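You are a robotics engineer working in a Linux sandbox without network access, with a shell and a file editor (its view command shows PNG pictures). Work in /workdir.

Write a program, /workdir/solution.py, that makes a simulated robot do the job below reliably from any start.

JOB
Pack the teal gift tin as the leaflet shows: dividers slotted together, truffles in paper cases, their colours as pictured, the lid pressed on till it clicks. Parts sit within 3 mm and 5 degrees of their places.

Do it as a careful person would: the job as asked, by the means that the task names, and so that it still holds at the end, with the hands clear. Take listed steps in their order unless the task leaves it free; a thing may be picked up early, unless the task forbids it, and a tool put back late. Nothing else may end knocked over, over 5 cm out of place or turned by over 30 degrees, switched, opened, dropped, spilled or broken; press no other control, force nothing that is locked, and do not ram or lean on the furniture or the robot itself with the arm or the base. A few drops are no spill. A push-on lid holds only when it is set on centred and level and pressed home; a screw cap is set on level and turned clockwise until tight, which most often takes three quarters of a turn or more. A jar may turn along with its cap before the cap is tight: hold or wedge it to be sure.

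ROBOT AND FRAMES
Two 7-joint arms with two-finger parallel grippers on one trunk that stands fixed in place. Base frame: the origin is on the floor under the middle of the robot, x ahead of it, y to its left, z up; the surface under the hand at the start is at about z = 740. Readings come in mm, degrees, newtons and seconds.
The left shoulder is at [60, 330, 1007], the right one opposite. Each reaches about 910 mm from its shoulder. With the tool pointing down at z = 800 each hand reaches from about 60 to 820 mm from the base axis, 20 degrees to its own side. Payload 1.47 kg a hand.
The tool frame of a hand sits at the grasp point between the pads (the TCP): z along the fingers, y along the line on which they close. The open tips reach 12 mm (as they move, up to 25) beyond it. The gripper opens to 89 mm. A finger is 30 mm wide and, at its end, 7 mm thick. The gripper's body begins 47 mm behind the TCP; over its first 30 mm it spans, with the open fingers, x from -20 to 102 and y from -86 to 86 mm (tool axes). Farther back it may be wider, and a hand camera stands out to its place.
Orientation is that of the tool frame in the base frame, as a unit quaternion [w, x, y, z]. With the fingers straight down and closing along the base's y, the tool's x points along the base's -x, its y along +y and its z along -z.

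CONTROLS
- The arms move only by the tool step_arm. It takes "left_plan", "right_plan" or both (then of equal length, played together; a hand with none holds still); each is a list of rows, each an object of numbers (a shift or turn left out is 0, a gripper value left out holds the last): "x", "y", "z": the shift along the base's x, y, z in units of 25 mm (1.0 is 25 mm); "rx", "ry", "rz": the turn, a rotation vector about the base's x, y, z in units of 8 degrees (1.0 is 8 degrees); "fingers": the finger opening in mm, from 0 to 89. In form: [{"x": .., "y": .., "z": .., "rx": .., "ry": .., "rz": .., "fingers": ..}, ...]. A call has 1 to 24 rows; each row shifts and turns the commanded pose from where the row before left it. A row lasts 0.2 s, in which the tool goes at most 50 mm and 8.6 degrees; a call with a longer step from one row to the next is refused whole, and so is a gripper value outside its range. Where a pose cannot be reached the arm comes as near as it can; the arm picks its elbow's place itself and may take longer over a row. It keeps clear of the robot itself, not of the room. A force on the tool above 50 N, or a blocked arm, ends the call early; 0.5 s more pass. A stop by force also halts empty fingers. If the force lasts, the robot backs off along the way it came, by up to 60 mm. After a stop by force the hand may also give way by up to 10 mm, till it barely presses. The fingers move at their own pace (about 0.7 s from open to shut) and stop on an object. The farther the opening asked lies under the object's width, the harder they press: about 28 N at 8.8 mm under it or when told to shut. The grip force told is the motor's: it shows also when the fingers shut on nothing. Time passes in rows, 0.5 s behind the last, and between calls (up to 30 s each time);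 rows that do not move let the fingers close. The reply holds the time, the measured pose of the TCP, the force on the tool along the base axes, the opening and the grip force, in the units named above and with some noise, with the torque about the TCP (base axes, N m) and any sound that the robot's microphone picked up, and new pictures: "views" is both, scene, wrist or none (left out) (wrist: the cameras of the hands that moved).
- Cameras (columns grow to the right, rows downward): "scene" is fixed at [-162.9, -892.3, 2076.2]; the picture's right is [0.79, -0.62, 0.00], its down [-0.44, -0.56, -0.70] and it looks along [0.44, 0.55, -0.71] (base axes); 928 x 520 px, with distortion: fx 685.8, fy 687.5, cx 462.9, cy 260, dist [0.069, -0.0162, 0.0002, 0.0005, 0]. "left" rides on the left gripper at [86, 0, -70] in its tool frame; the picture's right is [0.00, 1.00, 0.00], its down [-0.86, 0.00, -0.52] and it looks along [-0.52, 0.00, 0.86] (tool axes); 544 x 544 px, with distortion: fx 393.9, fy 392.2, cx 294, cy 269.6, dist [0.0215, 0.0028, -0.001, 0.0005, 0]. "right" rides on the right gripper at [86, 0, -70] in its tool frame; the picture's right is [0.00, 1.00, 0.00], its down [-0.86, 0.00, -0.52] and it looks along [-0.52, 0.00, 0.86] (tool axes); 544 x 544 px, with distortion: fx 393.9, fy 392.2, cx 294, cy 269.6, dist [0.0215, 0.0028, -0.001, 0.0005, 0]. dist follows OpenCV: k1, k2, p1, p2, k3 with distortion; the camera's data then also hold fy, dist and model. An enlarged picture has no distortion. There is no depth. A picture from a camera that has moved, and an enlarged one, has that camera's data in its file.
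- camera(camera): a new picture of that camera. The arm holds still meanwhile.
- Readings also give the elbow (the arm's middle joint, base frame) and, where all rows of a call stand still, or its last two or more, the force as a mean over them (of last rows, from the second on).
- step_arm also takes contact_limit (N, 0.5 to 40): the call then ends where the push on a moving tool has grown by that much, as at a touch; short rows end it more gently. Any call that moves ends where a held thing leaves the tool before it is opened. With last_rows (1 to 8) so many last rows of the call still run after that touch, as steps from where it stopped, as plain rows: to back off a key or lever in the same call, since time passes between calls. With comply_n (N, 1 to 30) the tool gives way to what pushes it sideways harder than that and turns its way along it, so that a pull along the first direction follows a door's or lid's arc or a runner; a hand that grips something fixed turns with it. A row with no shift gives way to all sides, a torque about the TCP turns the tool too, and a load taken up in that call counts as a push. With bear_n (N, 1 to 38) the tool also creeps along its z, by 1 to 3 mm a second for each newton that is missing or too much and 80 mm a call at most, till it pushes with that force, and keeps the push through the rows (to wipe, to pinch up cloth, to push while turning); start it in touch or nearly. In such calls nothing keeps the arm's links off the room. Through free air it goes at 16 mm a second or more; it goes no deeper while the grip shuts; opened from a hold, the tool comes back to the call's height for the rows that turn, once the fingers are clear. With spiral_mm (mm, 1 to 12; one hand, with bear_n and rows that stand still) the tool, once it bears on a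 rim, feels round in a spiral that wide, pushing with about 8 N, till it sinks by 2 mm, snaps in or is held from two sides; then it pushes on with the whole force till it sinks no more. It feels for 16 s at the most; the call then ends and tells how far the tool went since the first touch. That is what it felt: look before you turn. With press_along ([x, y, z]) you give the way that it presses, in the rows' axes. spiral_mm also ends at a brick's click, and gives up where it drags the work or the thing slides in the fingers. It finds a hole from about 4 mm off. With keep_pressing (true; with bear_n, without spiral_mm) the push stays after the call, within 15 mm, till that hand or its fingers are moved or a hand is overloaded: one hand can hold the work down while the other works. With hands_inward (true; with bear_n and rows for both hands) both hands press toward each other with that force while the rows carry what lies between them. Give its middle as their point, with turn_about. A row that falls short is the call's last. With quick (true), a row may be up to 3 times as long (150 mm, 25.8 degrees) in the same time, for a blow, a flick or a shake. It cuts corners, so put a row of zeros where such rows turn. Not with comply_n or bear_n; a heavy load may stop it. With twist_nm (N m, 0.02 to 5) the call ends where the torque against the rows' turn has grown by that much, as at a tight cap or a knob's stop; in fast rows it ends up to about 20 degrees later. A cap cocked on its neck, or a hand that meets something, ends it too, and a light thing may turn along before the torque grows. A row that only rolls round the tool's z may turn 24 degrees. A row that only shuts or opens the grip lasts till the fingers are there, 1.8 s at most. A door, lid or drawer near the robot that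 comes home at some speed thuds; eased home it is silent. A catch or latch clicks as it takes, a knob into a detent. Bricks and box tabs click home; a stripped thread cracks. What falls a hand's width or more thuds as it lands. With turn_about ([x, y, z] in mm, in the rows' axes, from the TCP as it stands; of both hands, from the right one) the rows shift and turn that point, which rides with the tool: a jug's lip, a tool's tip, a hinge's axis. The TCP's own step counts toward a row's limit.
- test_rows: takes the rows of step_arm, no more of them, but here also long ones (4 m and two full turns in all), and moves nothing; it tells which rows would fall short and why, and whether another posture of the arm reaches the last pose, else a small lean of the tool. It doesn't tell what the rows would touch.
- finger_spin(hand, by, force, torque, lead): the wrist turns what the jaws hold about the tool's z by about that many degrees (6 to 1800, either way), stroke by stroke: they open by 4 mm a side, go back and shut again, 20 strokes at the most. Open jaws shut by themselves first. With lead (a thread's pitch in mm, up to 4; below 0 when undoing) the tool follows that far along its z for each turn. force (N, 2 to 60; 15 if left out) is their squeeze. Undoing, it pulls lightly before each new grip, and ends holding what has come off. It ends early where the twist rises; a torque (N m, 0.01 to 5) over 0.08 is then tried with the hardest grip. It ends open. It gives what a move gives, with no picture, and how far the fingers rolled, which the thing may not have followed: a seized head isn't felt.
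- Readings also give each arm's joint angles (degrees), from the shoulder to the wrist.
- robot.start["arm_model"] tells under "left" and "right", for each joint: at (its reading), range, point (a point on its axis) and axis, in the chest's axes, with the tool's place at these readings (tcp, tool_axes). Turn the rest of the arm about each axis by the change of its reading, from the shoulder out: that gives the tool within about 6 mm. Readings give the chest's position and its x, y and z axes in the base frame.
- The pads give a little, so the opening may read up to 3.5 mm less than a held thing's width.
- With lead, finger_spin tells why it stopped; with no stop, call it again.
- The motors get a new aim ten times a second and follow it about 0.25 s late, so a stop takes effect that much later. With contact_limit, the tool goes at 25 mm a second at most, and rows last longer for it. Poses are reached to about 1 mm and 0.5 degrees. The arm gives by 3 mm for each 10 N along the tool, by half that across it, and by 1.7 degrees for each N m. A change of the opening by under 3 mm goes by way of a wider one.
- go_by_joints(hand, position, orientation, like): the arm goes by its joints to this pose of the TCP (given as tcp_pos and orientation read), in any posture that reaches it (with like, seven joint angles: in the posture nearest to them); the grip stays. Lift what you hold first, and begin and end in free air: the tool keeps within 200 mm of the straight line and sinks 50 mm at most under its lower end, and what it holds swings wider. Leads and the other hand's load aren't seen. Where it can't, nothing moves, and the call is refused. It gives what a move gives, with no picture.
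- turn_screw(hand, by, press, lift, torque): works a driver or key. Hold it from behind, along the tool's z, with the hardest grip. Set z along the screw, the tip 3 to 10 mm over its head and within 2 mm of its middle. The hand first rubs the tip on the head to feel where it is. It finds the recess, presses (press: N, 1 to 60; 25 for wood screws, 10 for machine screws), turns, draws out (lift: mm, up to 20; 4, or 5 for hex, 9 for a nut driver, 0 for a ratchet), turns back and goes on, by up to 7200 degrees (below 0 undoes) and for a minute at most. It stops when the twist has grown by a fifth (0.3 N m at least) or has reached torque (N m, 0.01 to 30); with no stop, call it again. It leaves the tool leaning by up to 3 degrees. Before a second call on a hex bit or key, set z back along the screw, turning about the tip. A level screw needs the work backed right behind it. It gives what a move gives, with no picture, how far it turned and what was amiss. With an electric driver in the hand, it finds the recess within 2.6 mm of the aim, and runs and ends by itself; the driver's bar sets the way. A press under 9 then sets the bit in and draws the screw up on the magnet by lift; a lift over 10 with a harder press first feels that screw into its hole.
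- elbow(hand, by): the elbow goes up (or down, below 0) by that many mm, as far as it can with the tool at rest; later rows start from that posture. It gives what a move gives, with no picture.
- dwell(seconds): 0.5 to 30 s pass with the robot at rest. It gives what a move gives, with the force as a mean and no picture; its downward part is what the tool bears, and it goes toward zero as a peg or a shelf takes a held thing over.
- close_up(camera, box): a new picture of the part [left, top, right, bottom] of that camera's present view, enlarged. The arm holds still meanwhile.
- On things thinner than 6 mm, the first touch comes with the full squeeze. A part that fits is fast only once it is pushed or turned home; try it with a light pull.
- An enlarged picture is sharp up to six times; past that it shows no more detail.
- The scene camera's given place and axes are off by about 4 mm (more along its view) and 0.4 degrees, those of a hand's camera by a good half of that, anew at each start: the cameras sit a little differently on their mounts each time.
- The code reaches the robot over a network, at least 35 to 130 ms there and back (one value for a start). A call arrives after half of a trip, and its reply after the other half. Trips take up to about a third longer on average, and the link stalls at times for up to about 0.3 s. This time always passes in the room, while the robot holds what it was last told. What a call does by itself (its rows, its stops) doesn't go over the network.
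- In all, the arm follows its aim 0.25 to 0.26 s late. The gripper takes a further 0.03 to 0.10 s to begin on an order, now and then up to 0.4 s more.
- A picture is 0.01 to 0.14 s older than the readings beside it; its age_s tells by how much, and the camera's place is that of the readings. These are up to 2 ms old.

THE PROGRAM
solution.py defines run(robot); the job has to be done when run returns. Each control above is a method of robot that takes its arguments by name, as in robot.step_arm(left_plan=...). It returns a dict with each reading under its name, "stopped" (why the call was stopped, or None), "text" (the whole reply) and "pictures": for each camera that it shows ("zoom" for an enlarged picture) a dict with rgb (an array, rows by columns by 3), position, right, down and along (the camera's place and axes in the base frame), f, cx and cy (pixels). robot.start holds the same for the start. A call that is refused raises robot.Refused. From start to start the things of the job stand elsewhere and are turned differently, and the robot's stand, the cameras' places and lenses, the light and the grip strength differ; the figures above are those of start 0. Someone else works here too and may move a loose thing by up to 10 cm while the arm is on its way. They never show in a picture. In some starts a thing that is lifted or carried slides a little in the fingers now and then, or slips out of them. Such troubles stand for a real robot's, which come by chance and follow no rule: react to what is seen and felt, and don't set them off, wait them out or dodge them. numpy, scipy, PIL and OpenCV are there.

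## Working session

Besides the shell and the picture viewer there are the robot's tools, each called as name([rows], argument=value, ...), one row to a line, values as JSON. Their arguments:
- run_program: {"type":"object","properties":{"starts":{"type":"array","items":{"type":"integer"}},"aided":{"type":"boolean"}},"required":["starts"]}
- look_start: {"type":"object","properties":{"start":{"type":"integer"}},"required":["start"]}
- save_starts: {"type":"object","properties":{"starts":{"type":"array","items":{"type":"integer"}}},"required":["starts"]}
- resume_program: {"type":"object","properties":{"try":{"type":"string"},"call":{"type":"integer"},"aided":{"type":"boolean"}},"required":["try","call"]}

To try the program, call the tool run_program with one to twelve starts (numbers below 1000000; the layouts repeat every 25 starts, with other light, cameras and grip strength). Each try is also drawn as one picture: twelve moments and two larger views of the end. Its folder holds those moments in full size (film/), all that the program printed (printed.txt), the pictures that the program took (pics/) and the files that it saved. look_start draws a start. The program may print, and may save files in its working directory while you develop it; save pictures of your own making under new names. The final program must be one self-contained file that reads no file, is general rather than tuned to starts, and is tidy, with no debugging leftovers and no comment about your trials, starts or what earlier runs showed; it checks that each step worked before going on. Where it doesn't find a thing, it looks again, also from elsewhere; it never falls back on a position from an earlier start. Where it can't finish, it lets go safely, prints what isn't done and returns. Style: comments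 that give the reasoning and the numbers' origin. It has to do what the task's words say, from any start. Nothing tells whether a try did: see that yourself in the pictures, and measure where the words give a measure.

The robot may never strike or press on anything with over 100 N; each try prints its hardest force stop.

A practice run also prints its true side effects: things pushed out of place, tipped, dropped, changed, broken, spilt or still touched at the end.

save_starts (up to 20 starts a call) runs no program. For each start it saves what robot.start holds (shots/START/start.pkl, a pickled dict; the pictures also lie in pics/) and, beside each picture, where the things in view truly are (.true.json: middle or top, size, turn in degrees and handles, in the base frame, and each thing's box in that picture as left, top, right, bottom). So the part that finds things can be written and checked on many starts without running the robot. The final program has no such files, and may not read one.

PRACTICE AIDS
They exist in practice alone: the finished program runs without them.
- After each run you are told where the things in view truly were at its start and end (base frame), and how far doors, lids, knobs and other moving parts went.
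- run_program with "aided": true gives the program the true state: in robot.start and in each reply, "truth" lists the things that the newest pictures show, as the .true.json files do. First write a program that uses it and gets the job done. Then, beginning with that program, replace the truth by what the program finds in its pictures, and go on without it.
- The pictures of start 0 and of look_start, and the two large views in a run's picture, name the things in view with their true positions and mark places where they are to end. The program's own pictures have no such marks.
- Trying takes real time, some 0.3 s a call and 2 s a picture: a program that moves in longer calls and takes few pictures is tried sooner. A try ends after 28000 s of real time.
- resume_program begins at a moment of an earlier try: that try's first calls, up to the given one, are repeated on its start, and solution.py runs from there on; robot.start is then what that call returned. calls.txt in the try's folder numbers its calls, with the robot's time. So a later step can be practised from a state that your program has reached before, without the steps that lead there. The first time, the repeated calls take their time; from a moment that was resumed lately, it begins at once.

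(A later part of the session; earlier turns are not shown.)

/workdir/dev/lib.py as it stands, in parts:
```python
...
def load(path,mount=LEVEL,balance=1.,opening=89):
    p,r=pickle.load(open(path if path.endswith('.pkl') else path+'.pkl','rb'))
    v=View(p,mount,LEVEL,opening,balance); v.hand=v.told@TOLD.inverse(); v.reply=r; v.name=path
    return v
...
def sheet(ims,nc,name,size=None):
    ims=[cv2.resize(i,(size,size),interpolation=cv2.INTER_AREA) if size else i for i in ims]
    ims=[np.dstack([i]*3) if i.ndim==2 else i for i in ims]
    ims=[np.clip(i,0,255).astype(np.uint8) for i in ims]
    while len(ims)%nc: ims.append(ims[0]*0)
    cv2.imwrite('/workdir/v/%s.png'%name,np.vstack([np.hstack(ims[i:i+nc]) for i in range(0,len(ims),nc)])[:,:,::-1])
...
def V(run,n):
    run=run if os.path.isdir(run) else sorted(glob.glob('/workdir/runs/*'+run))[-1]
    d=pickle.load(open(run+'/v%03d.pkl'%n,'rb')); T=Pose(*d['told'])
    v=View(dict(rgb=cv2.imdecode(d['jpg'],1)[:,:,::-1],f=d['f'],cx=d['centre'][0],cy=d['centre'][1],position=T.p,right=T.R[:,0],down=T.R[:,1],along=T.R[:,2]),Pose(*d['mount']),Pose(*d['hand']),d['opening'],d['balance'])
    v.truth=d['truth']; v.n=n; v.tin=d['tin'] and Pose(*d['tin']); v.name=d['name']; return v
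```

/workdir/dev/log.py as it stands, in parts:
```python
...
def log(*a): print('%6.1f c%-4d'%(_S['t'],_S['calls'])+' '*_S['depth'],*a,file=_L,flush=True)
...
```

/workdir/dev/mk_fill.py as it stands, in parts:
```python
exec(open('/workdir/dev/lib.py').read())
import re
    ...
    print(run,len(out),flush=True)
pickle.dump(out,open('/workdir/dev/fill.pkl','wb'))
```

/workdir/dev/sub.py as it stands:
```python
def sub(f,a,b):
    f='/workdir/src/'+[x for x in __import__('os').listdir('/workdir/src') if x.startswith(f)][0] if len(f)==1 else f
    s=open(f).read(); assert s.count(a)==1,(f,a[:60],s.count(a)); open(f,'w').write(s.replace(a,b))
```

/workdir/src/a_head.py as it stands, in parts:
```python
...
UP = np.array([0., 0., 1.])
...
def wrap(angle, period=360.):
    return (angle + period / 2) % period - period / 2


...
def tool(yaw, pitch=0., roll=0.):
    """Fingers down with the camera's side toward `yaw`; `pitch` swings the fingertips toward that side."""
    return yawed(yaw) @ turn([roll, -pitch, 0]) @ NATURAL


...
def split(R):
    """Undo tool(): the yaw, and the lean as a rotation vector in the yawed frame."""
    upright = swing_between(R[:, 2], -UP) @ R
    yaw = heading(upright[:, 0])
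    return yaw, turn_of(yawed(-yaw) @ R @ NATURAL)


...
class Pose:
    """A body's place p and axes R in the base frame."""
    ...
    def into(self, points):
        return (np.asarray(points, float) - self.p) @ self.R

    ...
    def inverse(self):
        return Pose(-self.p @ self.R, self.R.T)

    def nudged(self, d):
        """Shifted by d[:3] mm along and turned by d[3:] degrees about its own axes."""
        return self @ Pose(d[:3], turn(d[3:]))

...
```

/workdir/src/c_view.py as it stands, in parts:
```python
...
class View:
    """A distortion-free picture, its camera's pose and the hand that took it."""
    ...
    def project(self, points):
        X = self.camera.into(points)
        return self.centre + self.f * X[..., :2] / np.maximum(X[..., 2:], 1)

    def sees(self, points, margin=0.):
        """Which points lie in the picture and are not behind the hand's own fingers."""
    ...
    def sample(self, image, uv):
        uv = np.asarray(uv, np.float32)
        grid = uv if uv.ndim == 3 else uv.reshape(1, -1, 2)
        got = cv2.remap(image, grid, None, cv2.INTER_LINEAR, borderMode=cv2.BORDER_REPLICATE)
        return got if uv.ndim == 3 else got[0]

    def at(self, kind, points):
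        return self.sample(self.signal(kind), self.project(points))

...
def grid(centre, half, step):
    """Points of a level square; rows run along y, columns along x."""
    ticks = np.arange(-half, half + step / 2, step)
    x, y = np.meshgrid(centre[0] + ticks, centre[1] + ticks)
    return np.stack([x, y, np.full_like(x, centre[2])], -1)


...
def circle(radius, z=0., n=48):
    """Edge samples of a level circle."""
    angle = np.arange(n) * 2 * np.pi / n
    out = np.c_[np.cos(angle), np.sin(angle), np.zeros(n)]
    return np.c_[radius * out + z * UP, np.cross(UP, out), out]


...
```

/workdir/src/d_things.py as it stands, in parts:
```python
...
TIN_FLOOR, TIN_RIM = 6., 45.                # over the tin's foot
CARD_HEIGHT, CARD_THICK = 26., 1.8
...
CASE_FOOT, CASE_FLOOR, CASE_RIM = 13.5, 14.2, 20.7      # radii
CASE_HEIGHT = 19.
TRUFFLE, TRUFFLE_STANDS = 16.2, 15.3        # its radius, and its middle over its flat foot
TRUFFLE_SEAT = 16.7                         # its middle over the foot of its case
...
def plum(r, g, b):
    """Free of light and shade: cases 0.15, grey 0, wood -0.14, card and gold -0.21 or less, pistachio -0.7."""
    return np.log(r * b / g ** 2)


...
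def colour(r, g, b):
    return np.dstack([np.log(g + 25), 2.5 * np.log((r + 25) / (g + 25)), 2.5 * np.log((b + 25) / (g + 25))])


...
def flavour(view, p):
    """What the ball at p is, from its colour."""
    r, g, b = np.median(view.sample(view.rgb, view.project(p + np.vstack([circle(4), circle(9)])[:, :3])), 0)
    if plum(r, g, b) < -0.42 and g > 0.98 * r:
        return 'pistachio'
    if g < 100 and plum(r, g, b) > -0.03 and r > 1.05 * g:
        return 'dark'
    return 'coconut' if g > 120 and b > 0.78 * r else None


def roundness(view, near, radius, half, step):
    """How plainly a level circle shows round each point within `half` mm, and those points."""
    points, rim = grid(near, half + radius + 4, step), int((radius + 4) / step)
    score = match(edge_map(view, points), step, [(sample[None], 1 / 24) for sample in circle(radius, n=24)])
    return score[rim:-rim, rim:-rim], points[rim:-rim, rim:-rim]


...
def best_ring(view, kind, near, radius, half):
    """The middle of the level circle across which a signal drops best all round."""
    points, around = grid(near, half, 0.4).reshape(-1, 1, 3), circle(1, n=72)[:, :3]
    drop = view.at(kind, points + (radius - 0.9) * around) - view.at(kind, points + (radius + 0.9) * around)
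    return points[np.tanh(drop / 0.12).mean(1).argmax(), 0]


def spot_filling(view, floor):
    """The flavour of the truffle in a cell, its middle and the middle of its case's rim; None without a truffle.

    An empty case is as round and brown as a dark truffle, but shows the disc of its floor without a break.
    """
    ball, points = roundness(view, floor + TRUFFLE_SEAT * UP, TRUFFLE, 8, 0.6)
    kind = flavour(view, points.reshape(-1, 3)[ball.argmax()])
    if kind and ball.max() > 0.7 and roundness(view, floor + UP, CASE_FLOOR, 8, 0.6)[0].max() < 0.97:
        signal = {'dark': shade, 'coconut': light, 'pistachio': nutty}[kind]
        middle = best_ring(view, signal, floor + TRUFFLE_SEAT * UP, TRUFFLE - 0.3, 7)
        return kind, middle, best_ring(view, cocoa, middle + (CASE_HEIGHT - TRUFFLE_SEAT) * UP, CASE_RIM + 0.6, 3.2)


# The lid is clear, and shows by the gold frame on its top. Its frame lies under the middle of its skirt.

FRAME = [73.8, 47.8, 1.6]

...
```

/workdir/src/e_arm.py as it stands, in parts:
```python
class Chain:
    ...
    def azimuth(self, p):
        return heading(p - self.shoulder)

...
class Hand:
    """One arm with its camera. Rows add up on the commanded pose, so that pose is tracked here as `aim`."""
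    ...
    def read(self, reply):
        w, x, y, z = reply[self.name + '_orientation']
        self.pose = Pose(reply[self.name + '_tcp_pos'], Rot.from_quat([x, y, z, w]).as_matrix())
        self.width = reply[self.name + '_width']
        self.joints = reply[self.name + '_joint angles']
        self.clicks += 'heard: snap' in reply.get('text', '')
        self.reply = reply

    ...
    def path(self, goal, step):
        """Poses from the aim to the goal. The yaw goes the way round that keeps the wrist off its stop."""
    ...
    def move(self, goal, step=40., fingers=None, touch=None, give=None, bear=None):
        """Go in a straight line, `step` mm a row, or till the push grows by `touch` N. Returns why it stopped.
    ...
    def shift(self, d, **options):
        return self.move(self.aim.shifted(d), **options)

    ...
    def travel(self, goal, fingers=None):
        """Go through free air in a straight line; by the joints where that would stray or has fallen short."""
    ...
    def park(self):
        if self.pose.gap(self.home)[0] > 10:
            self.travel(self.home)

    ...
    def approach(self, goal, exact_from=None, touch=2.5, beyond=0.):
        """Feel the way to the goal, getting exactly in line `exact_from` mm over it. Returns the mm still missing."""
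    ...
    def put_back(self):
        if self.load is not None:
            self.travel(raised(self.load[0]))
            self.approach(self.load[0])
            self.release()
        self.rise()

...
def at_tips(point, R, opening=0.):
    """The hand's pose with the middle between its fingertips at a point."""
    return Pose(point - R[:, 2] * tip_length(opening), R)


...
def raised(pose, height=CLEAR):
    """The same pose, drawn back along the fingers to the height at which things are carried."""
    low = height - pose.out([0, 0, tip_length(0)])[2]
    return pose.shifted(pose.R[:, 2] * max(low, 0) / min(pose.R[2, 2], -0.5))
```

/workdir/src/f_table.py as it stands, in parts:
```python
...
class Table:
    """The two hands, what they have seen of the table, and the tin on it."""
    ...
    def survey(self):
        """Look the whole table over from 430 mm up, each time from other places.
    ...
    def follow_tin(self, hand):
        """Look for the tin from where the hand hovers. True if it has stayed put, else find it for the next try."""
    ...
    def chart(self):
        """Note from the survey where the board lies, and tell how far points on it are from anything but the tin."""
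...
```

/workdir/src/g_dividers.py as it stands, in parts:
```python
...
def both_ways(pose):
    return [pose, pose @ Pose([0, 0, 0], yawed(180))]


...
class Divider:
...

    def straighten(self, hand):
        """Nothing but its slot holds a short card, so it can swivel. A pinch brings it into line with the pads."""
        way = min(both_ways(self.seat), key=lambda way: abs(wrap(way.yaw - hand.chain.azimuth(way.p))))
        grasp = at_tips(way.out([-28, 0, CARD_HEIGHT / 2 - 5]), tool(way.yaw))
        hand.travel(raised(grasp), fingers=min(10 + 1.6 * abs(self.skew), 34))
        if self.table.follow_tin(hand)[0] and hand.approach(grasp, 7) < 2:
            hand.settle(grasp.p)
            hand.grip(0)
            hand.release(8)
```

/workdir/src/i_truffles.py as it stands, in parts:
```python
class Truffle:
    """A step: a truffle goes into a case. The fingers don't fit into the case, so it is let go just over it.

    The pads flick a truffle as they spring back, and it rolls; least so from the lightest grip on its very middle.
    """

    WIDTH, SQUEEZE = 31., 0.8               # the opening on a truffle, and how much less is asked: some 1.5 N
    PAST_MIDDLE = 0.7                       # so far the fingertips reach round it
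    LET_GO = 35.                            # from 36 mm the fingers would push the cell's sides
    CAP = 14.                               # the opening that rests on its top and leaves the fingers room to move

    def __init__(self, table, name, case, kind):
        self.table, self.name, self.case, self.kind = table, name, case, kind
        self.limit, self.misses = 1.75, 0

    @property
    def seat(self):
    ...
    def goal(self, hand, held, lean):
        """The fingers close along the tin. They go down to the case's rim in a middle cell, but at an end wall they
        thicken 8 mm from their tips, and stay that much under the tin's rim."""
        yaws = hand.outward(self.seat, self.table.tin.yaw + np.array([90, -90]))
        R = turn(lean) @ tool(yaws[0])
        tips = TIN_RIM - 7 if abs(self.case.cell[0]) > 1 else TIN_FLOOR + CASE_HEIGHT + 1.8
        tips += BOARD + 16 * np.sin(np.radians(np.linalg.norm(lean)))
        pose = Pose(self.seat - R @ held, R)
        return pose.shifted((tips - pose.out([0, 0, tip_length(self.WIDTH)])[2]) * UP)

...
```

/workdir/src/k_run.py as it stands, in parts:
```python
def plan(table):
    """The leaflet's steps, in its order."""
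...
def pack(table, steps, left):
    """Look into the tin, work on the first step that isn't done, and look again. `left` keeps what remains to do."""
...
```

```bash
cd /workdir && cat > dev/fl.py <<'EOF'
exec(open('/workdir/dev/lib.py').read())
D=pickle.load(open('/workdir/dev/fill.pkl','rb'))
def mkview(d):
    v=View.__new__(View); v.rgb=d['rgb'].astype(np.float32); v.f=d['f']; v.centre=d['centre']; v.camera=v.told=Pose(*d['cam']); v.hand=Pose(*d['hand']); v.opening=d['opening']; v.made={}
    return v
def patch(d,half=28,step=0.2,z=17):
    v=mkview(d); pts=grid(d['seat']+z*UP,half,step)
    return v.sample(v.rgb,v.project(pts)),pts
EOF
cat > dev/t_x.py <<'EOF'
exec(open('/workdir/dev/fl.py').read())
from collections import defaultdict
E=defaultdict(list); bad=[]
for i,d in enumerate(D):
    r=spot_filling(mkview(d),d['seat'])
    if (r and r[0])!=d['kind']: print('kind',i,d['run'],d['n'],d['kind'],r and r[0],d['tilt']); continue
    if r:
        e=np.linalg.norm((r[1]-d['truffle'])[:2]),np.linalg.norm((r[2]-d['case'])[:2]); E[d['kind']].append(e)
        if max(e)>1.8: bad.append(i); print(i,d['run'],d['n'],d['kind'],np.round(e,1))
for k,e in E.items(): print(k,len(e),np.percentile(e,[50,90,98,100],axis=0).T)
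print('truffle-case',np.percentile([np.linalg.norm((d['truffle']-d['case'])[:2]) for d in D if d['kind']],[50,90,98,100]))
dk=[i for i,d in enumerate(D) if d['kind']=='dark']
sel=[i for i in bad if i in dk][::3][:8]+dk[::7][:16]
sheet([255*(patch(D[i])[0]/255)**.65 for i in sel],6,'a',260)
EOF
rm -f v/a.png; python3 dev/t_x.py
```

```text
347 038_start20 112 pistachio [1.9 0.3]
353 038_start20 128 pistachio [1.9 0.3]
418 039_start0 99 dark [1.9 0.6]
420 039_start0 103 dark [2.4 0.9]
431 039_start12 80 dark [12.9 10. ]
435 039_start12 82 dark [14.7 10.3]
437 039_start12 84 dark [14.8  9.4]
438 039_start12 86 dark [14.8 10.4]
439 039_start12 88 dark [15.1  9.7]
440 039_start12 90 dark [14.4  9.9]
442 039_start12 92 dark [13.9  9.1]
443 039_start12 94 dark [14.5  9.1]
444 039_start12 96 dark [14.1  9.6]
kind 465 039_start16 87 dark None 0
513 039_start24 77 dark [5.1 1.5]
514 039_start24 79 dark [6.4 9.4]
515 039_start24 81 dark [6.9 3.5]
517 039_start24 85 dark [6.2 3.8]
518 039_start24 87 dark [6.1 5.5]
519 039_start24 89 dark [5.9 3. ]
pistachio 117 [[0.74 1.17 1.59 1.88]
 [0.55 1.07 1.34 1.6 ]]
coconut 114 [[0.63 1.04 1.28 1.59]
 [0.57 0.93 1.22 1.29]]
dark 124 [[ 0.8   6.08 14.75 15.11]
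 [ 0.67  3.37  9.96 10.43]]
truffle-case [1.   1.41 2.   2.24]
```

View /workdir/v/a.png

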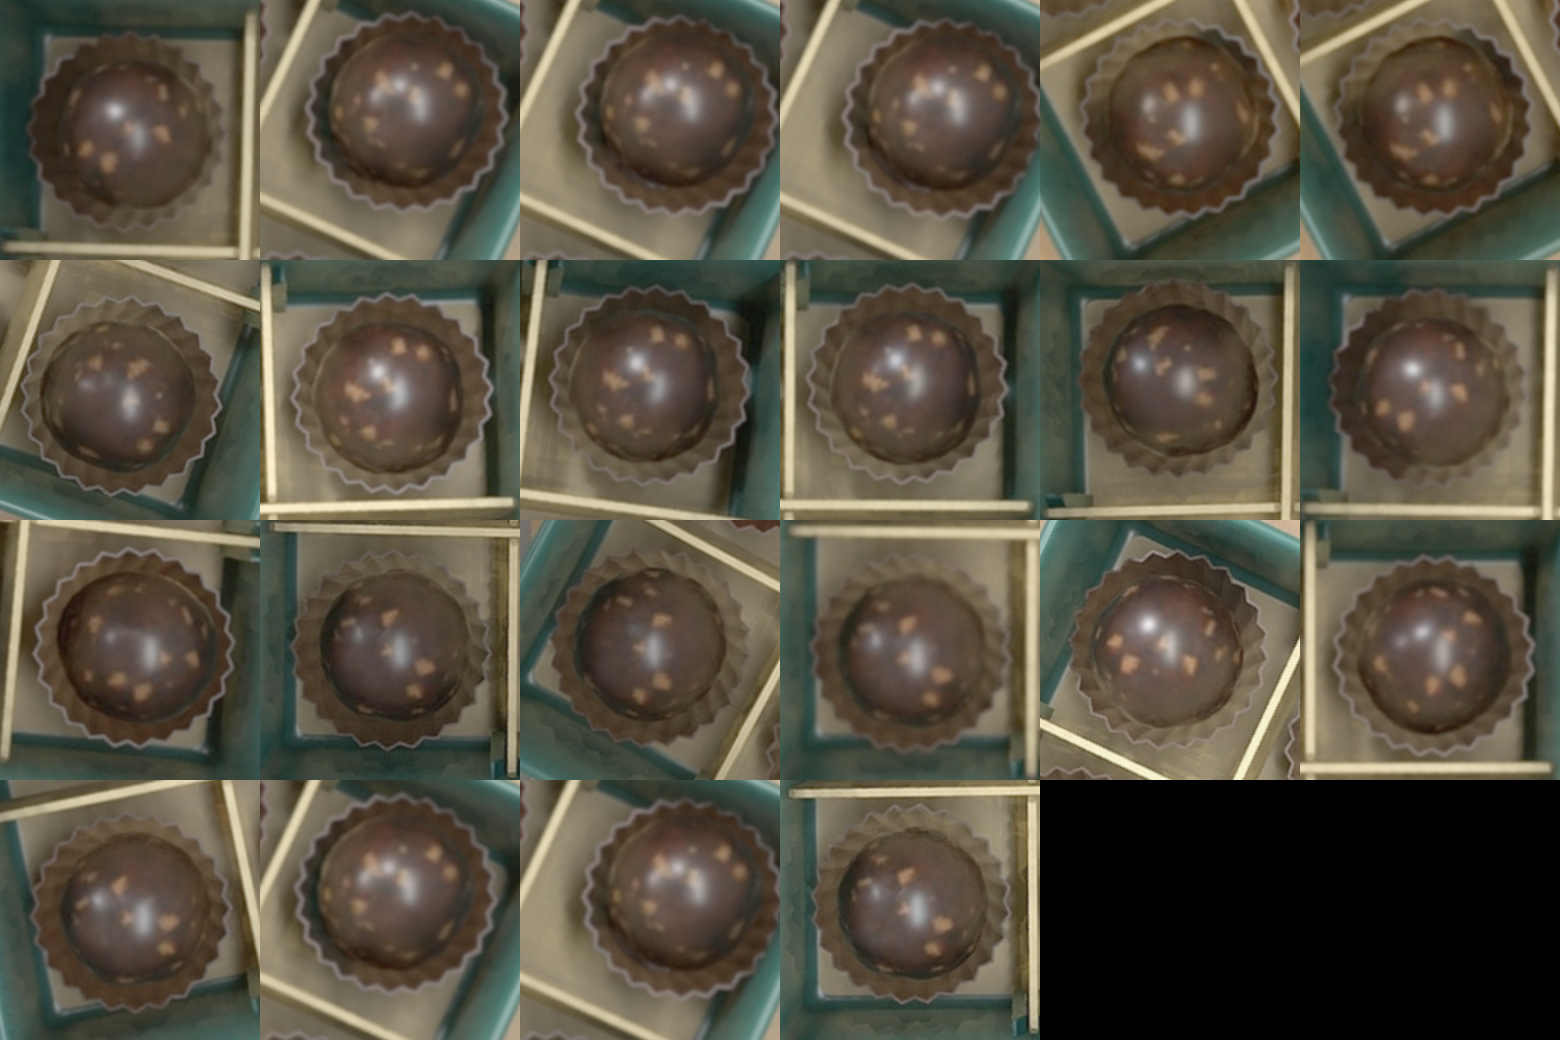

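```bash
cd /workdir && cat > dev/t_x.py <<'EOF'
exec(open('/workdir/dev/fl.py').read())
from collections import defaultdict
def ring_map(view, kind, near, radius, half, gap=0.9, soft=0.12, signed=True):
    G=grid(near, half, 0.4); points, around = G.reshape(-1, 1, 3), circle(1, n=72)[:, :3]
    drop = view.at(kind, points + (radius - gap) * around) - view.at(kind, points + (radius + gap) * around)
    if drop.ndim==3: drop=np.linalg.norm(drop,axis=-1)
    return np.tanh(drop / soft).mean(1).reshape(G.shape[:2]), G
def am(S,G): return G.reshape(-1,3)[S.argmax()]
E=defaultdict(list)
def err(name,p,t): E[name].append(np.linalg.norm((p-t)[:2]))
for i,d in enumerate(D):
    if d['kind']!='dark': continue
    v=mkview(d); s=d['seat']; b=s+TRUFFLE_SEAT*UP; c=s+CASE_HEIGHT*UP
    for st in (0.6,0.4):
      for r in (15.9,16.2):
        err('ball round %s %s'%(st,r),am(*roundness(v,b,r,8,st)),d['truffle'])
    for gap in (0.5,0.9):
        for r in (15.7,16.2):
          err('ball colour %s %s'%(gap,r),am(*ring_map(v,colour,b,r,8,gap,0.15)),d['truffle'])
    for gap in (0.9,1.6):
      for r in (20.5,21.3):
       for soft in (0.06,0.12):
        err('case cocoa %s %s %s'%(gap,r,soft),am(*ring_map(v,cocoa,c,r,7.2,gap,soft)),d['case'])
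    err('case plum',am(*ring_map(v,plum,c,21.3,7.2,1.2,0.08)),d['case'])
    err('case round',am(*roundness(v,c,21,8,0.6)),d['case'])
for k,e in E.items(): print('%-28s'%k,len(e),np.percentile(e,[50,90,98,100]),(np.array(e)>2).sum())
EOF
python3 dev/t_x.py
```

```text
ball round 0.6 15.9          125 [1.56 5.81 7.06 8.01] 51
ball round 0.6 16.2          125 [1.32 5.7  7.34 7.95] 43
ball round 0.4 15.9          125 [1.31 3.83 5.59 7.79] 29
ball round 0.4 16.2          125 [0.92 3.6  5.67 7.86] 23
ball colour 0.5 15.7         125 [ 1.27  2.36  7.11 11.22] 20
ball colour 0.5 16.2         125 [ 0.91  1.86  6.48 12.96] 12
ball colour 0.9 15.7         125 [ 1.62  6.47 10.49 11.65] 45
ball colour 0.9 16.2         125 [ 1.22  6.38  8.5  12.23] 43
case cocoa 0.9 20.5 0.06     125 [ 0.83  1.33  6.81 10.19] 6
case cocoa 0.9 20.5 0.12     125 [ 0.84  1.59  7.13 10.19] 10
case cocoa 0.9 21.3 0.06     125 [0.62 1.1  1.3  1.53] 0
case cocoa 0.9 21.3 0.12     125 [0.65 1.1  1.3  1.45] 0
case cocoa 1.6 20.5 0.06     125 [0.9  1.57 1.77 1.89] 0
case cocoa 1.6 20.5 0.12     125 [0.87 1.49 1.84 7.23] 2
case cocoa 1.6 21.3 0.06     125 [0.9  1.37 1.69 1.89] 0
case cocoa 1.6 21.3 0.12     125 [0.9  1.35 1.64 1.89] 0
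case plum                    125 [0.65 1.11 1.4  1.47] 0
case round                   125 [0.79 1.46 1.81 1.89] 0
```

```bash
cd /workdir && cat > dev/t_x.py <<'EOF'
exec(open('/workdir/dev/fl.py').read())
from collections import defaultdict
E=defaultdict(list); F=defaultdict(list)
def err(name,p,t): E[name].append(np.linalg.norm((p-t)[:2]))
for i,d in enumerate(D):
    v=mkview(d); s=d['seat']
    rim=best_ring(v,cocoa,s+CASE_HEIGHT*UP,CASE_RIM+.6,7.2)
    k=d['kind']
    if d['tilt']<10: err('%s case'%k,rim,d['case'])
    b=rim+(TRUFFLE_SEAT-CASE_HEIGHT)*UP
    if k:
        signal = {'dark': shade, 'coconut': light, 'pistachio': nutty}[k]
        err(k+' none',b,d['truffle'])
        for h in (1.2,2.0):
            err(k+' signal %s'%h,best_ring(v,signal,b,TRUFFLE-.3,h),d['truffle'])
    foot=rim+(1-CASE_HEIGHT)*UP
    disc=np.vstack([circle(r,n=24)[:,:3] for r in (2,4,6,8)])
    L=v.at(light,foot+disc)
    rgb=np.median(v.sample(v.rgb, v.project(b + np.vstack([circle(4), circle(9)])[:, :3])), 0)
    F[(k,d['tilt']>10)].append([L.std(),roundness(v, foot, CASE_FLOOR, 3, 0.6)[0].max(),roundness(v, b, TRUFFLE, 3, 0.6)[0].max(),rgb[1],plum(*rgb),rgb[0]/rgb[1],rgb[2]/rgb[0]])
for k,e in sorted(E.items()): print('%-28s'%k,len(e),np.percentile(e,[50,90,98,100]),(np.array(e)>2).sum())
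np.set_printoptions(precision=3)
for k,f in F.items(): print(k,len(f),'std floor ball g plum r/g b/r'); print(np.percentile(f,[0,2,50,98,100],axis=0))
EOF
python3 dev/t_x.py
```

```text
None case                    208 [0.61 1.02 1.26 1.73] 0
coconut case                 114 [0.53 0.92 1.21 1.26] 0
coconut none                 114 [0.97 1.43 1.72 2.09] 2
coconut signal 1.2           114 [0.61 1.02 1.33 1.61] 0
coconut signal 2.0           114 [0.65 1.03 1.33 1.61] 0
dark case                    125 [0.65 1.1  1.3  1.45] 0
dark none                    125 [0.93 1.67 1.93 2.12] 2
dark signal 1.2              125 [0.76 1.32 1.57 1.72] 0
dark signal 2.0              125 [0.76 1.32 1.58 2.14] 1
pistachio case               117 [0.62 1.11 1.37 1.4 ] 0
pistachio none               117 [1.02 1.62 2.13 2.31] 5
pistachio signal 1.2         117 [0.69 1.17 1.51 1.71] 0
pistachio signal 2.0         117 [0.72 1.15 1.51 1.71] 0
('pistachio', False) 117 std floor ball g plum r/g b/r
[[  0.08    0.688   0.992  94.578  -0.823   0.884   0.501]
 [  0.085   0.716   0.995 102.458  -0.805   0.886   0.538]
 [  0.118   0.781   0.999 125.271  -0.763   0.907   0.569]
 [  0.146   0.861   1.    166.9    -0.719   0.931   0.607]
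 [  0.153   0.885   1.    172.761  -0.696   0.938   0.61 ]]
('coconut', False) 114 std floor ball g plum r/g b/r
[[  0.026   0.774   0.999 162.793  -0.104   0.946   0.829]
 [  0.037   0.787   0.999 169.712  -0.075   0.996   0.874]
 [  0.061   0.866   1.    201.069  -0.048   1.026   0.909]
 [  0.085   0.929   1.    241.612  -0.02    1.044   0.959]
 [  0.087   0.936   1.    255.283  -0.007   1.063   1.007]]
('dark', False) 125 std floor ball g plum r/g b/r
[[ 0.224  0.625  0.731 35.439  0.021  1.182  0.547]
 [ 0.228  0.672  0.802 38.31   0.032  1.209  0.566]
 [ 0.275  0.763  0.907 47.25   0.113  1.305  0.655]
 [ 0.302  0.879  0.966 60.171  0.18   1.401  0.739]
 [ 0.312  0.892  0.977 63.776  0.201  1.414  0.763]]
(None, False) 208 std floor ball g plum r/g b/r
[[  0.006   1.      0.616  34.821   0.001   1.032   0.707]
 [  0.012   1.      0.662  41.665   0.015   1.042   0.745]
 [  0.029   1.      0.807  69.792   0.071   1.118   0.854]
 [  0.089   1.      0.916  99.908   0.125   1.228   0.961]
 [  0.112   1.      0.942 103.259   0.141   1.248   0.988]]
```

```bash
cd /workdir && cat > /tmp/e.py <<'EOF'
exec(open('dev/sub.py').read())
s=open('src/d_things.py').read()
a=s.index("    ball, points = roundness(view, floor + TRUFFLE_SEAT"); b=s.index("\n\n# The lid is clear")
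s=s[:a]+'''    rim = best_ring(view, cocoa, floor + CASE_HEIGHT * UP, CASE_RIM + 0.6, 7.2)
    middle, foot = rim + (TRUFFLE_SEAT - CASE_HEIGHT) * UP, rim + (1 - CASE_HEIGHT) * UP
    ball, disc = (roundness(view, p, radius, 3, 0.6)[0].max() for p, radius in ((middle, TRUFFLE), (foot, CASE_FLOOR)))
    kind = flavour(view, middle)
    if kind and ball > 0.62 and disc < 0.97:    # a truffle has 1.5 mm of play in its case
        return kind, best_ring(view, {'dark': shade, 'coconut': light, 'pistachio': nutty}[kind], middle, TRUFFLE - 0.3, 1.6), rim
'''+s[b:]
open('src/d_things.py','w').write(s)
EOF
python3 /tmp/e.py
cat > dev/mk_col.py <<'EOF'
exec(open('/workdir/dev/lib.py').read())
import re
out=[]
for run in sorted(glob.glob('/workdir/runs/*_start*')):
    if int(os.path.basename(run)[:3])<22 or not os.path.exists(run+'/log.txt'): continue
    L=open(run+'/log.txt').read()
    ends=[int(m) for m in re.findall(r'= survey -> .* v(\d+)\s*$',L,re.M)]
    sv=set(n for e in ends for n in range(e-4,e+1))
    for f in sorted(glob.glob(run+'/v???.pkl')):
        n=int(f[-7:-4]); d=pickle.load(open(f,'rb'))
        if not d['truth']: continue
        cam=Pose(*d['told'])
        if n not in sv and not (d['f']>1000 and cam.p[1]<0): continue
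        v=V(run,n)
        for t in d['truth']:
            k=t['name'].split()[0]; p=np.array(t['centre'],float)
            if k not in ('dark','coconut','pistachio','paper') or t['tilt']>10: continue
            if k=='paper': p=p-8*UP
            if v.tin is not None and np.all(np.abs(v.tin.into(p)[:2])<[85,60]): continue
            if not v.sees(p+circle(16,n=8)[:,:3]).all(): continue
            rgb=np.median(v.sample(v.rgb, v.project(p + np.vstack([circle(4), circle(9)])[:, :3])), 0)
            out.append((k,os.path.basename(run),n,n in sv,rgb,p))
pickle.dump(out,open('/workdir/dev/col.pkl','wb'))
np.set_printoptions(precision=3)
for k in ('dark','coconut','pistachio','paper'):
  for s in (True,False):
    A=np.array([o[4] for o in out if o[0]==k and o[3]==s])
    if len(A): r,g,b=A.T; print(k,s,len(A),'g plum r/g b/r'); print(np.percentile(np.c_[g,plum(r,g,b),r/g,b/r],[0,1,50,99,100],axis=0))
EOF
timeout 575 python3 dev/mk_col.py
```

```text
dark True 1001 g plum r/g b/r
[[33.409 -0.022  1.16   0.481]
 [36.799  0.031  1.217  0.509]
 [53.819  0.114  1.304  0.661]
 [70.559  0.194  1.448  0.745]
 [77.214  0.231  1.483  0.791]]
dark False 13 g plum r/g b/r
[[34.203  0.03   1.242  0.53 ]
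 [34.272  0.03   1.245  0.533]
 [37.667  0.098  1.315  0.638]
 [45.836  0.176  1.391  0.714]
 [46.001  0.177  1.394  0.716]]
coconut True 938 g plum r/g b/r
[[137.181  -0.166   0.94    0.797]
 [152.317  -0.098   0.956   0.806]
 [216.188  -0.048   1.023   0.912]
 [256.485  -0.021   1.072   1.012]
 [275.007  -0.006   1.081   1.046]]
pistachio True 900 g plum r/g b/r
[[ 89.944  -0.864   0.879   0.446]
 [ 96.02   -0.814   0.886   0.491]
 [142.687  -0.736   0.911   0.578]
 [172.252  -0.685   0.96    0.611]
 [181.002  -0.657   0.974   0.626]]
paper True 2525 g plum r/g b/r
[[ 22.547  -0.155   1.053   0.394]
 [ 27.309   0.026   1.073   0.449]
 [ 51.497   0.119   1.252   0.723]
 [ 95.69    0.2     1.594   0.916]
 [103.85    0.238   1.66    0.939]]
```

```bash
cd /workdir && sed -i "s/if n not in sv and not (d\['f'\]>1000 and cam.p\[1\]<0): continue/if n in sv or not any('truffle' in t['name'] and t['centre'][2]<776 and np.linalg.norm(cam.into(t['centre'])[:2])<40 and cam.into(t['centre'])[2]<260 for t in d['truth']): continue/; s/col.pkl/col2.pkl/" dev/mk_col.py && timeout 575 python3 dev/mk_col.py; python3 - <<'EOF'
exec(open('/workdir/dev/lib.py').read())
o=pickle.load(open('/workdir/dev/col2.pkl','rb'))
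for x in sorted([x for x in o if x[0]=='coconut'],key=lambda x:x[4][1])[:12]: print(x[1:5], plum(*x[4]).round(3))
EOF
```

```text
dark False 158 g plum r/g b/r
[[29.52   0.022  1.2    0.525]
 [31.907  0.03   1.221  0.531]
 [40.44   0.116  1.305  0.661]
 [53.419  0.182  1.4    0.728]
 [58.917  0.19   1.434  0.738]]
coconut False 145 g plum r/g b/r
[[112.84   -0.088   1.006   0.767]
 [115.918  -0.085   1.01    0.77 ]
 [158.845  -0.054   1.036   0.883]
 [209.934  -0.033   1.095   0.936]
 [215.057  -0.021   1.096   0.936]]
pistachio False 144 g plum r/g b/r
[[ 74.986  -0.84    0.876   0.47 ]
 [ 77.745  -0.826   0.879   0.482]
 [110.572  -0.771   0.908   0.561]
 [126.905  -0.72    0.951   0.598]
 [134.623  -0.715   0.962   0.604]]
('038_start3', 102, False, array([117.26, 112.84, 100.86])) -0.074
('039_start0', 104, False, array([120.72, 114.91, 103.58])) -0.054
('038_start20', 97, False, array([122.52, 117.21, 106.88])) -0.048
('039_start24', 94, False, array([128.9 , 117.6 ,  98.85])) -0.082
('039_start0', 110, False, array([124.72, 119.31, 107.13])) -0.063
('029_start19', 70, False, array([125.54, 119.57, 108.1 ])) -0.052
('038_start23', 124, False, array([128.92, 121.87, 109.16])) -0.054
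('029_start19', 85, False, array([128.06, 121.92, 111.34])) -0.042
('038_start1', 100, False, array([131.92, 126.15, 113.6 ])) -0.06
('039_start24', 113, False, array([137.87, 126.27, 106.64])) -0.081
('039_start24', 106, False, array([138.31, 126.36, 106.22])) -0.083
('039_start24', 100, False, array([139.56, 127.33, 107.87])) -0.074
```

```bash
cd /workdir && cat > /tmp/e.py <<'EOF'
exec(open('dev/sub.py').read())
sub('d','''    """What the ball at p is, from its colour."""
''','''    """What the ball at p is, from its colour. Beside a glare on the dish a coconut truffle dims from 200 to 110."""
''')
sub('d',"g > 0.98 * r:","g > 0.94 * r:")
sub('d',"plum(r, g, b) > -0.03 and r > 1.05 * g:","plum(r, g, b) > -0.06 and r > 1.12 * g:")
sub('d',"g > 120 and b > 0.78 * r else None","g > 80 and b > 0.7 * r and r < 1.15 * g else None")
EOF
python3 /tmp/e.py
cat > dev/t_x.py <<'EOF'
exec(open('/workdir/dev/fl.py').read())
from collections import defaultdict
E=defaultdict(list)
for i,d in enumerate(D):
    r=spot_filling(mkview(d),d['seat'])
    if (r and r[0])!=d['kind']: print('kind',i,d['run'],d['n'],d['kind'],r and r[0],d['tilt']); continue
    if r: E[d['kind']].append((np.linalg.norm((r[1]-d['truffle'])[:2]),np.linalg.norm((r[2]-d['case'])[:2])))
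for k,e in E.items(): print(k,len(e),np.percentile(e,[50,90,98,100],axis=0).T)
first={}
for d in D:
    if d['kind'] and int(d['run'][:3])>=29 and (d['run'],d['cell']) not in first: first[d['run'],d['cell']]=np.linalg.norm((d['truffle']-d['seat'])[:2]),np.linalg.norm((d['case']-d['seat'])[:2])
for name,cells in (('middle',(1,4)),('end',(0,2,3,5))):
    a=np.array([v for k,v in first.items() if k[1] in cells]); print(name,len(a),np.percentile(a,[50,75,90,98,100],axis=0).T,(a.max(1)>1.75).mean())
EOF
python3 dev/t_x.py; grep -h "done the .* short" runs/029_*/log.txt runs/039_*/log.txt | grep -o "skew [-0-9.]*" | awk '{a=$2<0?-$2:$2; print int(a)}' | sort -n | uniq -c; for r in runs/029_* runs/039_*; do grep "= inspect" $r/log.txt | tail -1 | grep -o " s\[[^]]*\] y[-0-9]* t[0-9]*" | tr '\n' ' '; echo; done
```

```text
pistachio 117 [[0.72 1.15 1.51 1.71]
 [0.62 1.11 1.37 1.4 ]]
coconut 114 [[0.63 1.03 1.33 1.61]
 [0.53 0.92 1.21 1.26]]
dark 125 [[0.76 1.32 1.58 1.86]
 [0.65 1.1  1.3  1.45]]
middle 50 [[1.07 1.38 1.79 2.06 2.21]
 [0.88 1.15 1.26 1.8  2.86]] 0.14
end 100 [[1.18 1.79 2.5  4.58 5.41]
 [1.08 1.51 2.04 3.3  4.41]] 0.28
     82 0
      7 1
      1 4
      2 7
      6 8
 s[-26  -1  20] y0 t0  s[26  0 19] y0 t0 
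 s[-26  -1  19] y0 t0  s[26  0 20] y0 t0 
 s[-26   0  19] y0 t2  s[27  0 20] y0 t1 
 s[-27   0  19] y0 t0  s[26  1 20] y0 t0 
 s[-26  -1  19] y0 t1  s[27  0 20] y1 t0 
 s[-25   0  20] y0 t0  s[27  0 19] y0 t0 
 s[-26   0  20] y0 t0  s[27  1 19] y0 t0 
 s[-26   0  20] y0 t0  s[26  0 19] y0 t0 
 s[-26   0  20] y0 t0  s[26  0 19] y0 t0 
 s[-25   0  20] y0 t0  s[26  0 19] y0 t0 
 s[-26   0  19] y0 t0  s[26  0 20] y0 t0 
 s[-26   0  19] y0 t0  s[25  1 20] y0 t0 
 s[26 -1 20] y0 t0  s[-25   0  19] y0 t0 
 s[26  0 19] y0 t0  s[-25   0  20] y0 t0 
 s[-25   0  20] y0 t0  s[27  0 19] y0 t0 
 s[-26   0  19] y0 t0  s[25  0 20] y0 t0 
 s[26  0 19] y7 t3  s[-27   1  20] y-3 t0 
 s[-26   0  20] y0 t0  s[26  0 19] y0 t1 
 s[25  0 19] y0 t0  s[-26   0  20] y0 t0 
 s[-25   0  20] y0 t1  s[26  0 19] y0 t0 
 s[-25   1  20] y0 t0  s[26  0 19] y0 t2 
 s[-26   0  19] y0 t1  s[26  0 20] y0 t0 
```

```bash
cd /workdir && cat > /tmp/e.py <<'EOF'
exec(open('dev/sub.py').read())
sub('i','''        """The fingers close along the tin. They go down to the case's rim in a middle cell, but at an end wall they
        thicken 8 mm from their tips, and stay that much under the tin's rim."""
''','''        """The fingers close along the tin and stay over the dividers, which a touch would swivel. They thicken 8 mm
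        from their tips, so at an end wall they stop that much under the tin's rim."""
''')
sub('i',"else TIN_FLOOR + CASE_HEIGHT + 1.8","else TIN_FLOOR + CARD_HEIGHT + 1.5")
sub('i',"# from 36 mm the fingers would push the cell's sides","# from 36 mm a finger would push the tin's end wall")
s=open('src/g_dividers.py').read()
a=s.index("    def straighten")
s=s[:a]+'''    def straighten(self, hand):
        """Nothing but its slot holds a short card, so it can swivel. Shut fingers rest on its top edge, where they
        clear the truffles, and swing it back about the slot."""
        skew = self.skew

        def rest(angle):
            way = min(both_ways(self.seat), key=lambda way: abs(wrap(way.yaw - hand.chain.azimuth(way.p))))
            return at_tips(way.nudged([0, 0, 0, 0, 0, angle]).out([-28, 0, CARD_HEIGHT / 2]), tool(way.yaw + angle))
        hand.travel(raised(rest(skew)), fingers=0)
        if self.table.follow_tin(hand)[0]:
            hand.approach(rest(skew), 5, touch=1.5, beyond=2)
            hand.move(hand.aim, bear=3)
            hand.move(rest(0) @ rest(skew).inverse() @ hand.aim, step=1, bear=3)
            hand.shift(15 * UP, step=5)
'''
open('src/g_dividers.py','w').write(s)
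EOF
python3 /tmp/e.py; cat dev/build.sh; ls dev/*.py; cat > dev/x_resume.py <<'EOF'
# resume with the state of an earlier run: RUN is patched in by sed
def _run(robot):
    R='/workdir/runs/@RUN@'
    import glob
    Hand.jump0=Hand.jump
    m={}
    for f in sorted(glob.glob(R+'/v???.pkl'))[:@VIEW@]:
        d=pickle.load(open(f,'rb')); m[d['name']]=d
    robot.start=dict(robot.start)
    s0=pickle.load(open('/workdir/shots/@START@/start.pkl','rb'))
    robot.start.setdefault('arm_model',s0['arm_model'])
    log(list(robot.start), list(robot.start.get('pictures',{})))
    table=Table(robot)
    for h in table.hands: h.mount,h.balance=Pose(*m[h.name]['mount']),m[h.name]['balance']
    table.tin=Pose(*d['tin']); table.survey(); table.chart(); table.truffles_begun=True; table.busy=table.right
    steps=plan(table)
    for s in steps[:3]: s.inserted=s.flush=True
    left=steps[:]
    try: pack(table,steps,left); print('packed')
    except Trouble as t: print('Stopped',t)
    for h in table.hands: h.put_back(); h.park()
EOF
ls shots | head -30; sed 's/@RUN@/039_start19/; s/@VIEW@/82/; s/@START@/19/' dev/x_resume.py > /tmp/xr.py; dev/build.sh /tmp/xr.py; sed -n 609,613p runs/039_start19/calls.txt | cut -c1-200
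```

```text
#!/bin/bash
# build.sh [final] [extra files]
cd /workdir
python3 - "$@" <<'P'
import sys,glob
parts=[open(f).read().strip('\n') for f in sorted(glob.glob('src/*.py'))]
s='\n\n\n'.join(parts)+'\n'
args=sys.argv[1:]
if 'final' not in args: s+=open('dev/log.py').read()+''.join(open(a).read() for a in args)
open('solution.py','w').write(s); compile(s,'solution.py','exec'); print(len(s.split('\n')),'lines')
P
python3 -m pyflakes solution.py 2>/dev/null | head
dev/base.py
dev/dbg.py
dev/e1.py
dev/e2.py
dev/e3.py
dev/e4.py
dev/e5.py
dev/e6.py
dev/e7.py
dev/fl.py
dev/held_set.py
dev/kin.py
dev/leafcheck.py
dev/lib.py
dev/log.py
dev/mk_col.py
dev/mk_fill.py
dev/mont.py
dev/show.py
dev/sub.py
dev/summ.py
dev/t_board.py
dev/t_cal.py
dev/t_case.py
dev/t_cell.py
dev/t_col.py
dev/t_drop.py
dev/t_fall.py
dev/t_held.py
dev/t_kin.py
dev/t_need.py
dev/t_ov.py
dev/t_plan.py
dev/t_res.py
dev/t_sig.py
dev/t_spot.py
dev/t_tin.py
dev/t_x.py
dev/x_case.py
dev/x_drop.py
dev/x_drop2.py
dev/x_elbow.py
dev/x_ins.py
dev/x_scoop.py
dev/x_settle.py
dev/x_tr.py
0
1
10
11
12
13
14
15
16
17
18
19
2
20
21
22
23
24
3
4
5
6
7
8
9
1963 lines
609 1013.0 s step_arm
610 1015.8 s step_arm
611 1015.9 s close_up
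612 1019.7 s step_arm
613 1019.8 s close_up
```

```bash
cd /workdir && cat > dev/x_resume.py <<'EOF'

# resume with the state of an earlier run
def resumed_table(robot):
    R='/workdir/runs/@RUN@'
    import glob
    m={}
    for f in sorted(glob.glob(R+'/v???.pkl'))[:@VIEW@]:
        d=pickle.load(open(f,'rb')); m[d['name']]=d
    now=robot.start
    robot.start=pickle.load(open('/workdir/shots/@START@/start.pkl','rb'))
    init=Hand.__init__
    def hi(h,r,name): init(h,r,name); h.read(now); h.aim=h.pose; h.mount,h.balance=Pose(*m[name]['mount']),m[name]['balance']
    Hand.__init__=hi
    table=Table(robot)
    table.tin=Pose(*d['tin']); table.survey(); table.chart()
    return table
def _run(robot):
    table=resumed_table(robot)
    table.truffles_begun=True; table.busy=table.right
    steps=plan(table)
    for s in steps[:3]: s.inserted=s.flush=True
    left=steps[:]
    try: pack(table,steps,left); print('packed')
    except Trouble as t: print('Stopped',t)
    for h in table.hands: h.put_back(); h.park()
EOF
cat > dev/resume.sh <<'EOF'
#!/bin/bash
# resume.sh RUN VIEW [extra]
cd /workdir; sed "s/@RUN@/$1/; s/@VIEW@/$2/; s/@START@/${1##*start}/" dev/x_resume.py > /tmp/xr.py; dev/build.sh /tmp/xr.py $3
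EOF
chmod +x dev/resume.sh; dev/resume.sh 039_start19 82
```

```text
1967 lines
```

resume_program(try="039_start19", call=611, aided=true)

```text
start 19: the program ran to its end; ended at 1395 s after 232 calls; force stops 0; side effects: none; picture: runs/040_start19/film.png
truly, at the start (base frame, mm): gift tin middle [539.0, 110.0, 776.0], turned -90.0 degrees; long divider middle [745.0, 325.0, 771.0], turned -90.0 degrees; short divider middle [673.0, 325.0, 771.0], turned -90.0 degrees; short divider middle [709.0, 325.0, 771.0], turned -90.0 degrees; paper case middle [594.0, 333.0, 763.0], turned -15.0 degrees; dark truffle middle [664.0, -67.0, 774.0], turned -90.0 degrees; paper case middle [436.0, 365.0, 763.0], turned -57.0 degrees; coconut truffle middle [604.0, -67.0, 774.0], turned -40.0 degrees; paper case middle [532.0, 478.0, 763.0], turned -136.0 degrees; pistachio truffle middle [664.0, -183.0, 774.0], turned 10.0 degrees; paper case middle [792.0, 354.0, 763.0], turned -89.0 degrees; pistachio truffle middle [604.0, -125.0, 774.0], turned 60.0 degrees; paper case middle [418.0, 284.0, 757.0], turned -99.0 degrees; coconut truffle middle [604.0, -183.0, 774.0], turned 110.0 degrees; paper case middle [552.0, 397.0, 763.0], turned 20.0 degrees; dark truffle middle [664.0, -125.0, 774.0], turned 160.0 degrees
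truly, at the end (base frame, mm): gift tin middle [538.0, 107.0, 776.0], turned -90.0 degrees; long divider middle [538.0, 107.0, 773.0], turned 90.0 degrees; short divider middle [538.0, 81.0, 773.0], turned -2.0 degrees; short divider middle [538.0, 133.0, 773.0], turned -1.0 degrees; paper case middle [564.0, 107.0, 769.0], turned -12.0 degrees; dark truffle middle [512.0, 160.0, 777.0], turned -112.0 degrees; paper case middle [511.0, 108.0, 769.0], turned -65.0 degrees; coconut truffle middle [511.0, 107.0, 777.0], turned -65.0 degrees; paper case middle [565.0, 55.0, 769.0], turned -137.0 degrees; pistachio truffle middle [565.0, 159.0, 777.0], turned 10.0 degrees; paper case middle [512.0, 161.0, 769.0], turned -104.0 degrees; pistachio truffle middle [512.0, 54.0, 777.0], turned 35.0 degrees; paper case middle [512.0, 55.0, 769.0], turned -144.0 degrees; coconut truffle middle [563.0, 106.0, 777.0], turned 96.0 degrees; paper case middle [565.0, 160.0, 769.0], turned 21.0 degrees; dark truffle middle [564.0, 56.0, 777.0], turned 154.0 degrees
packed
t=1395 calls=232 pics=30
```

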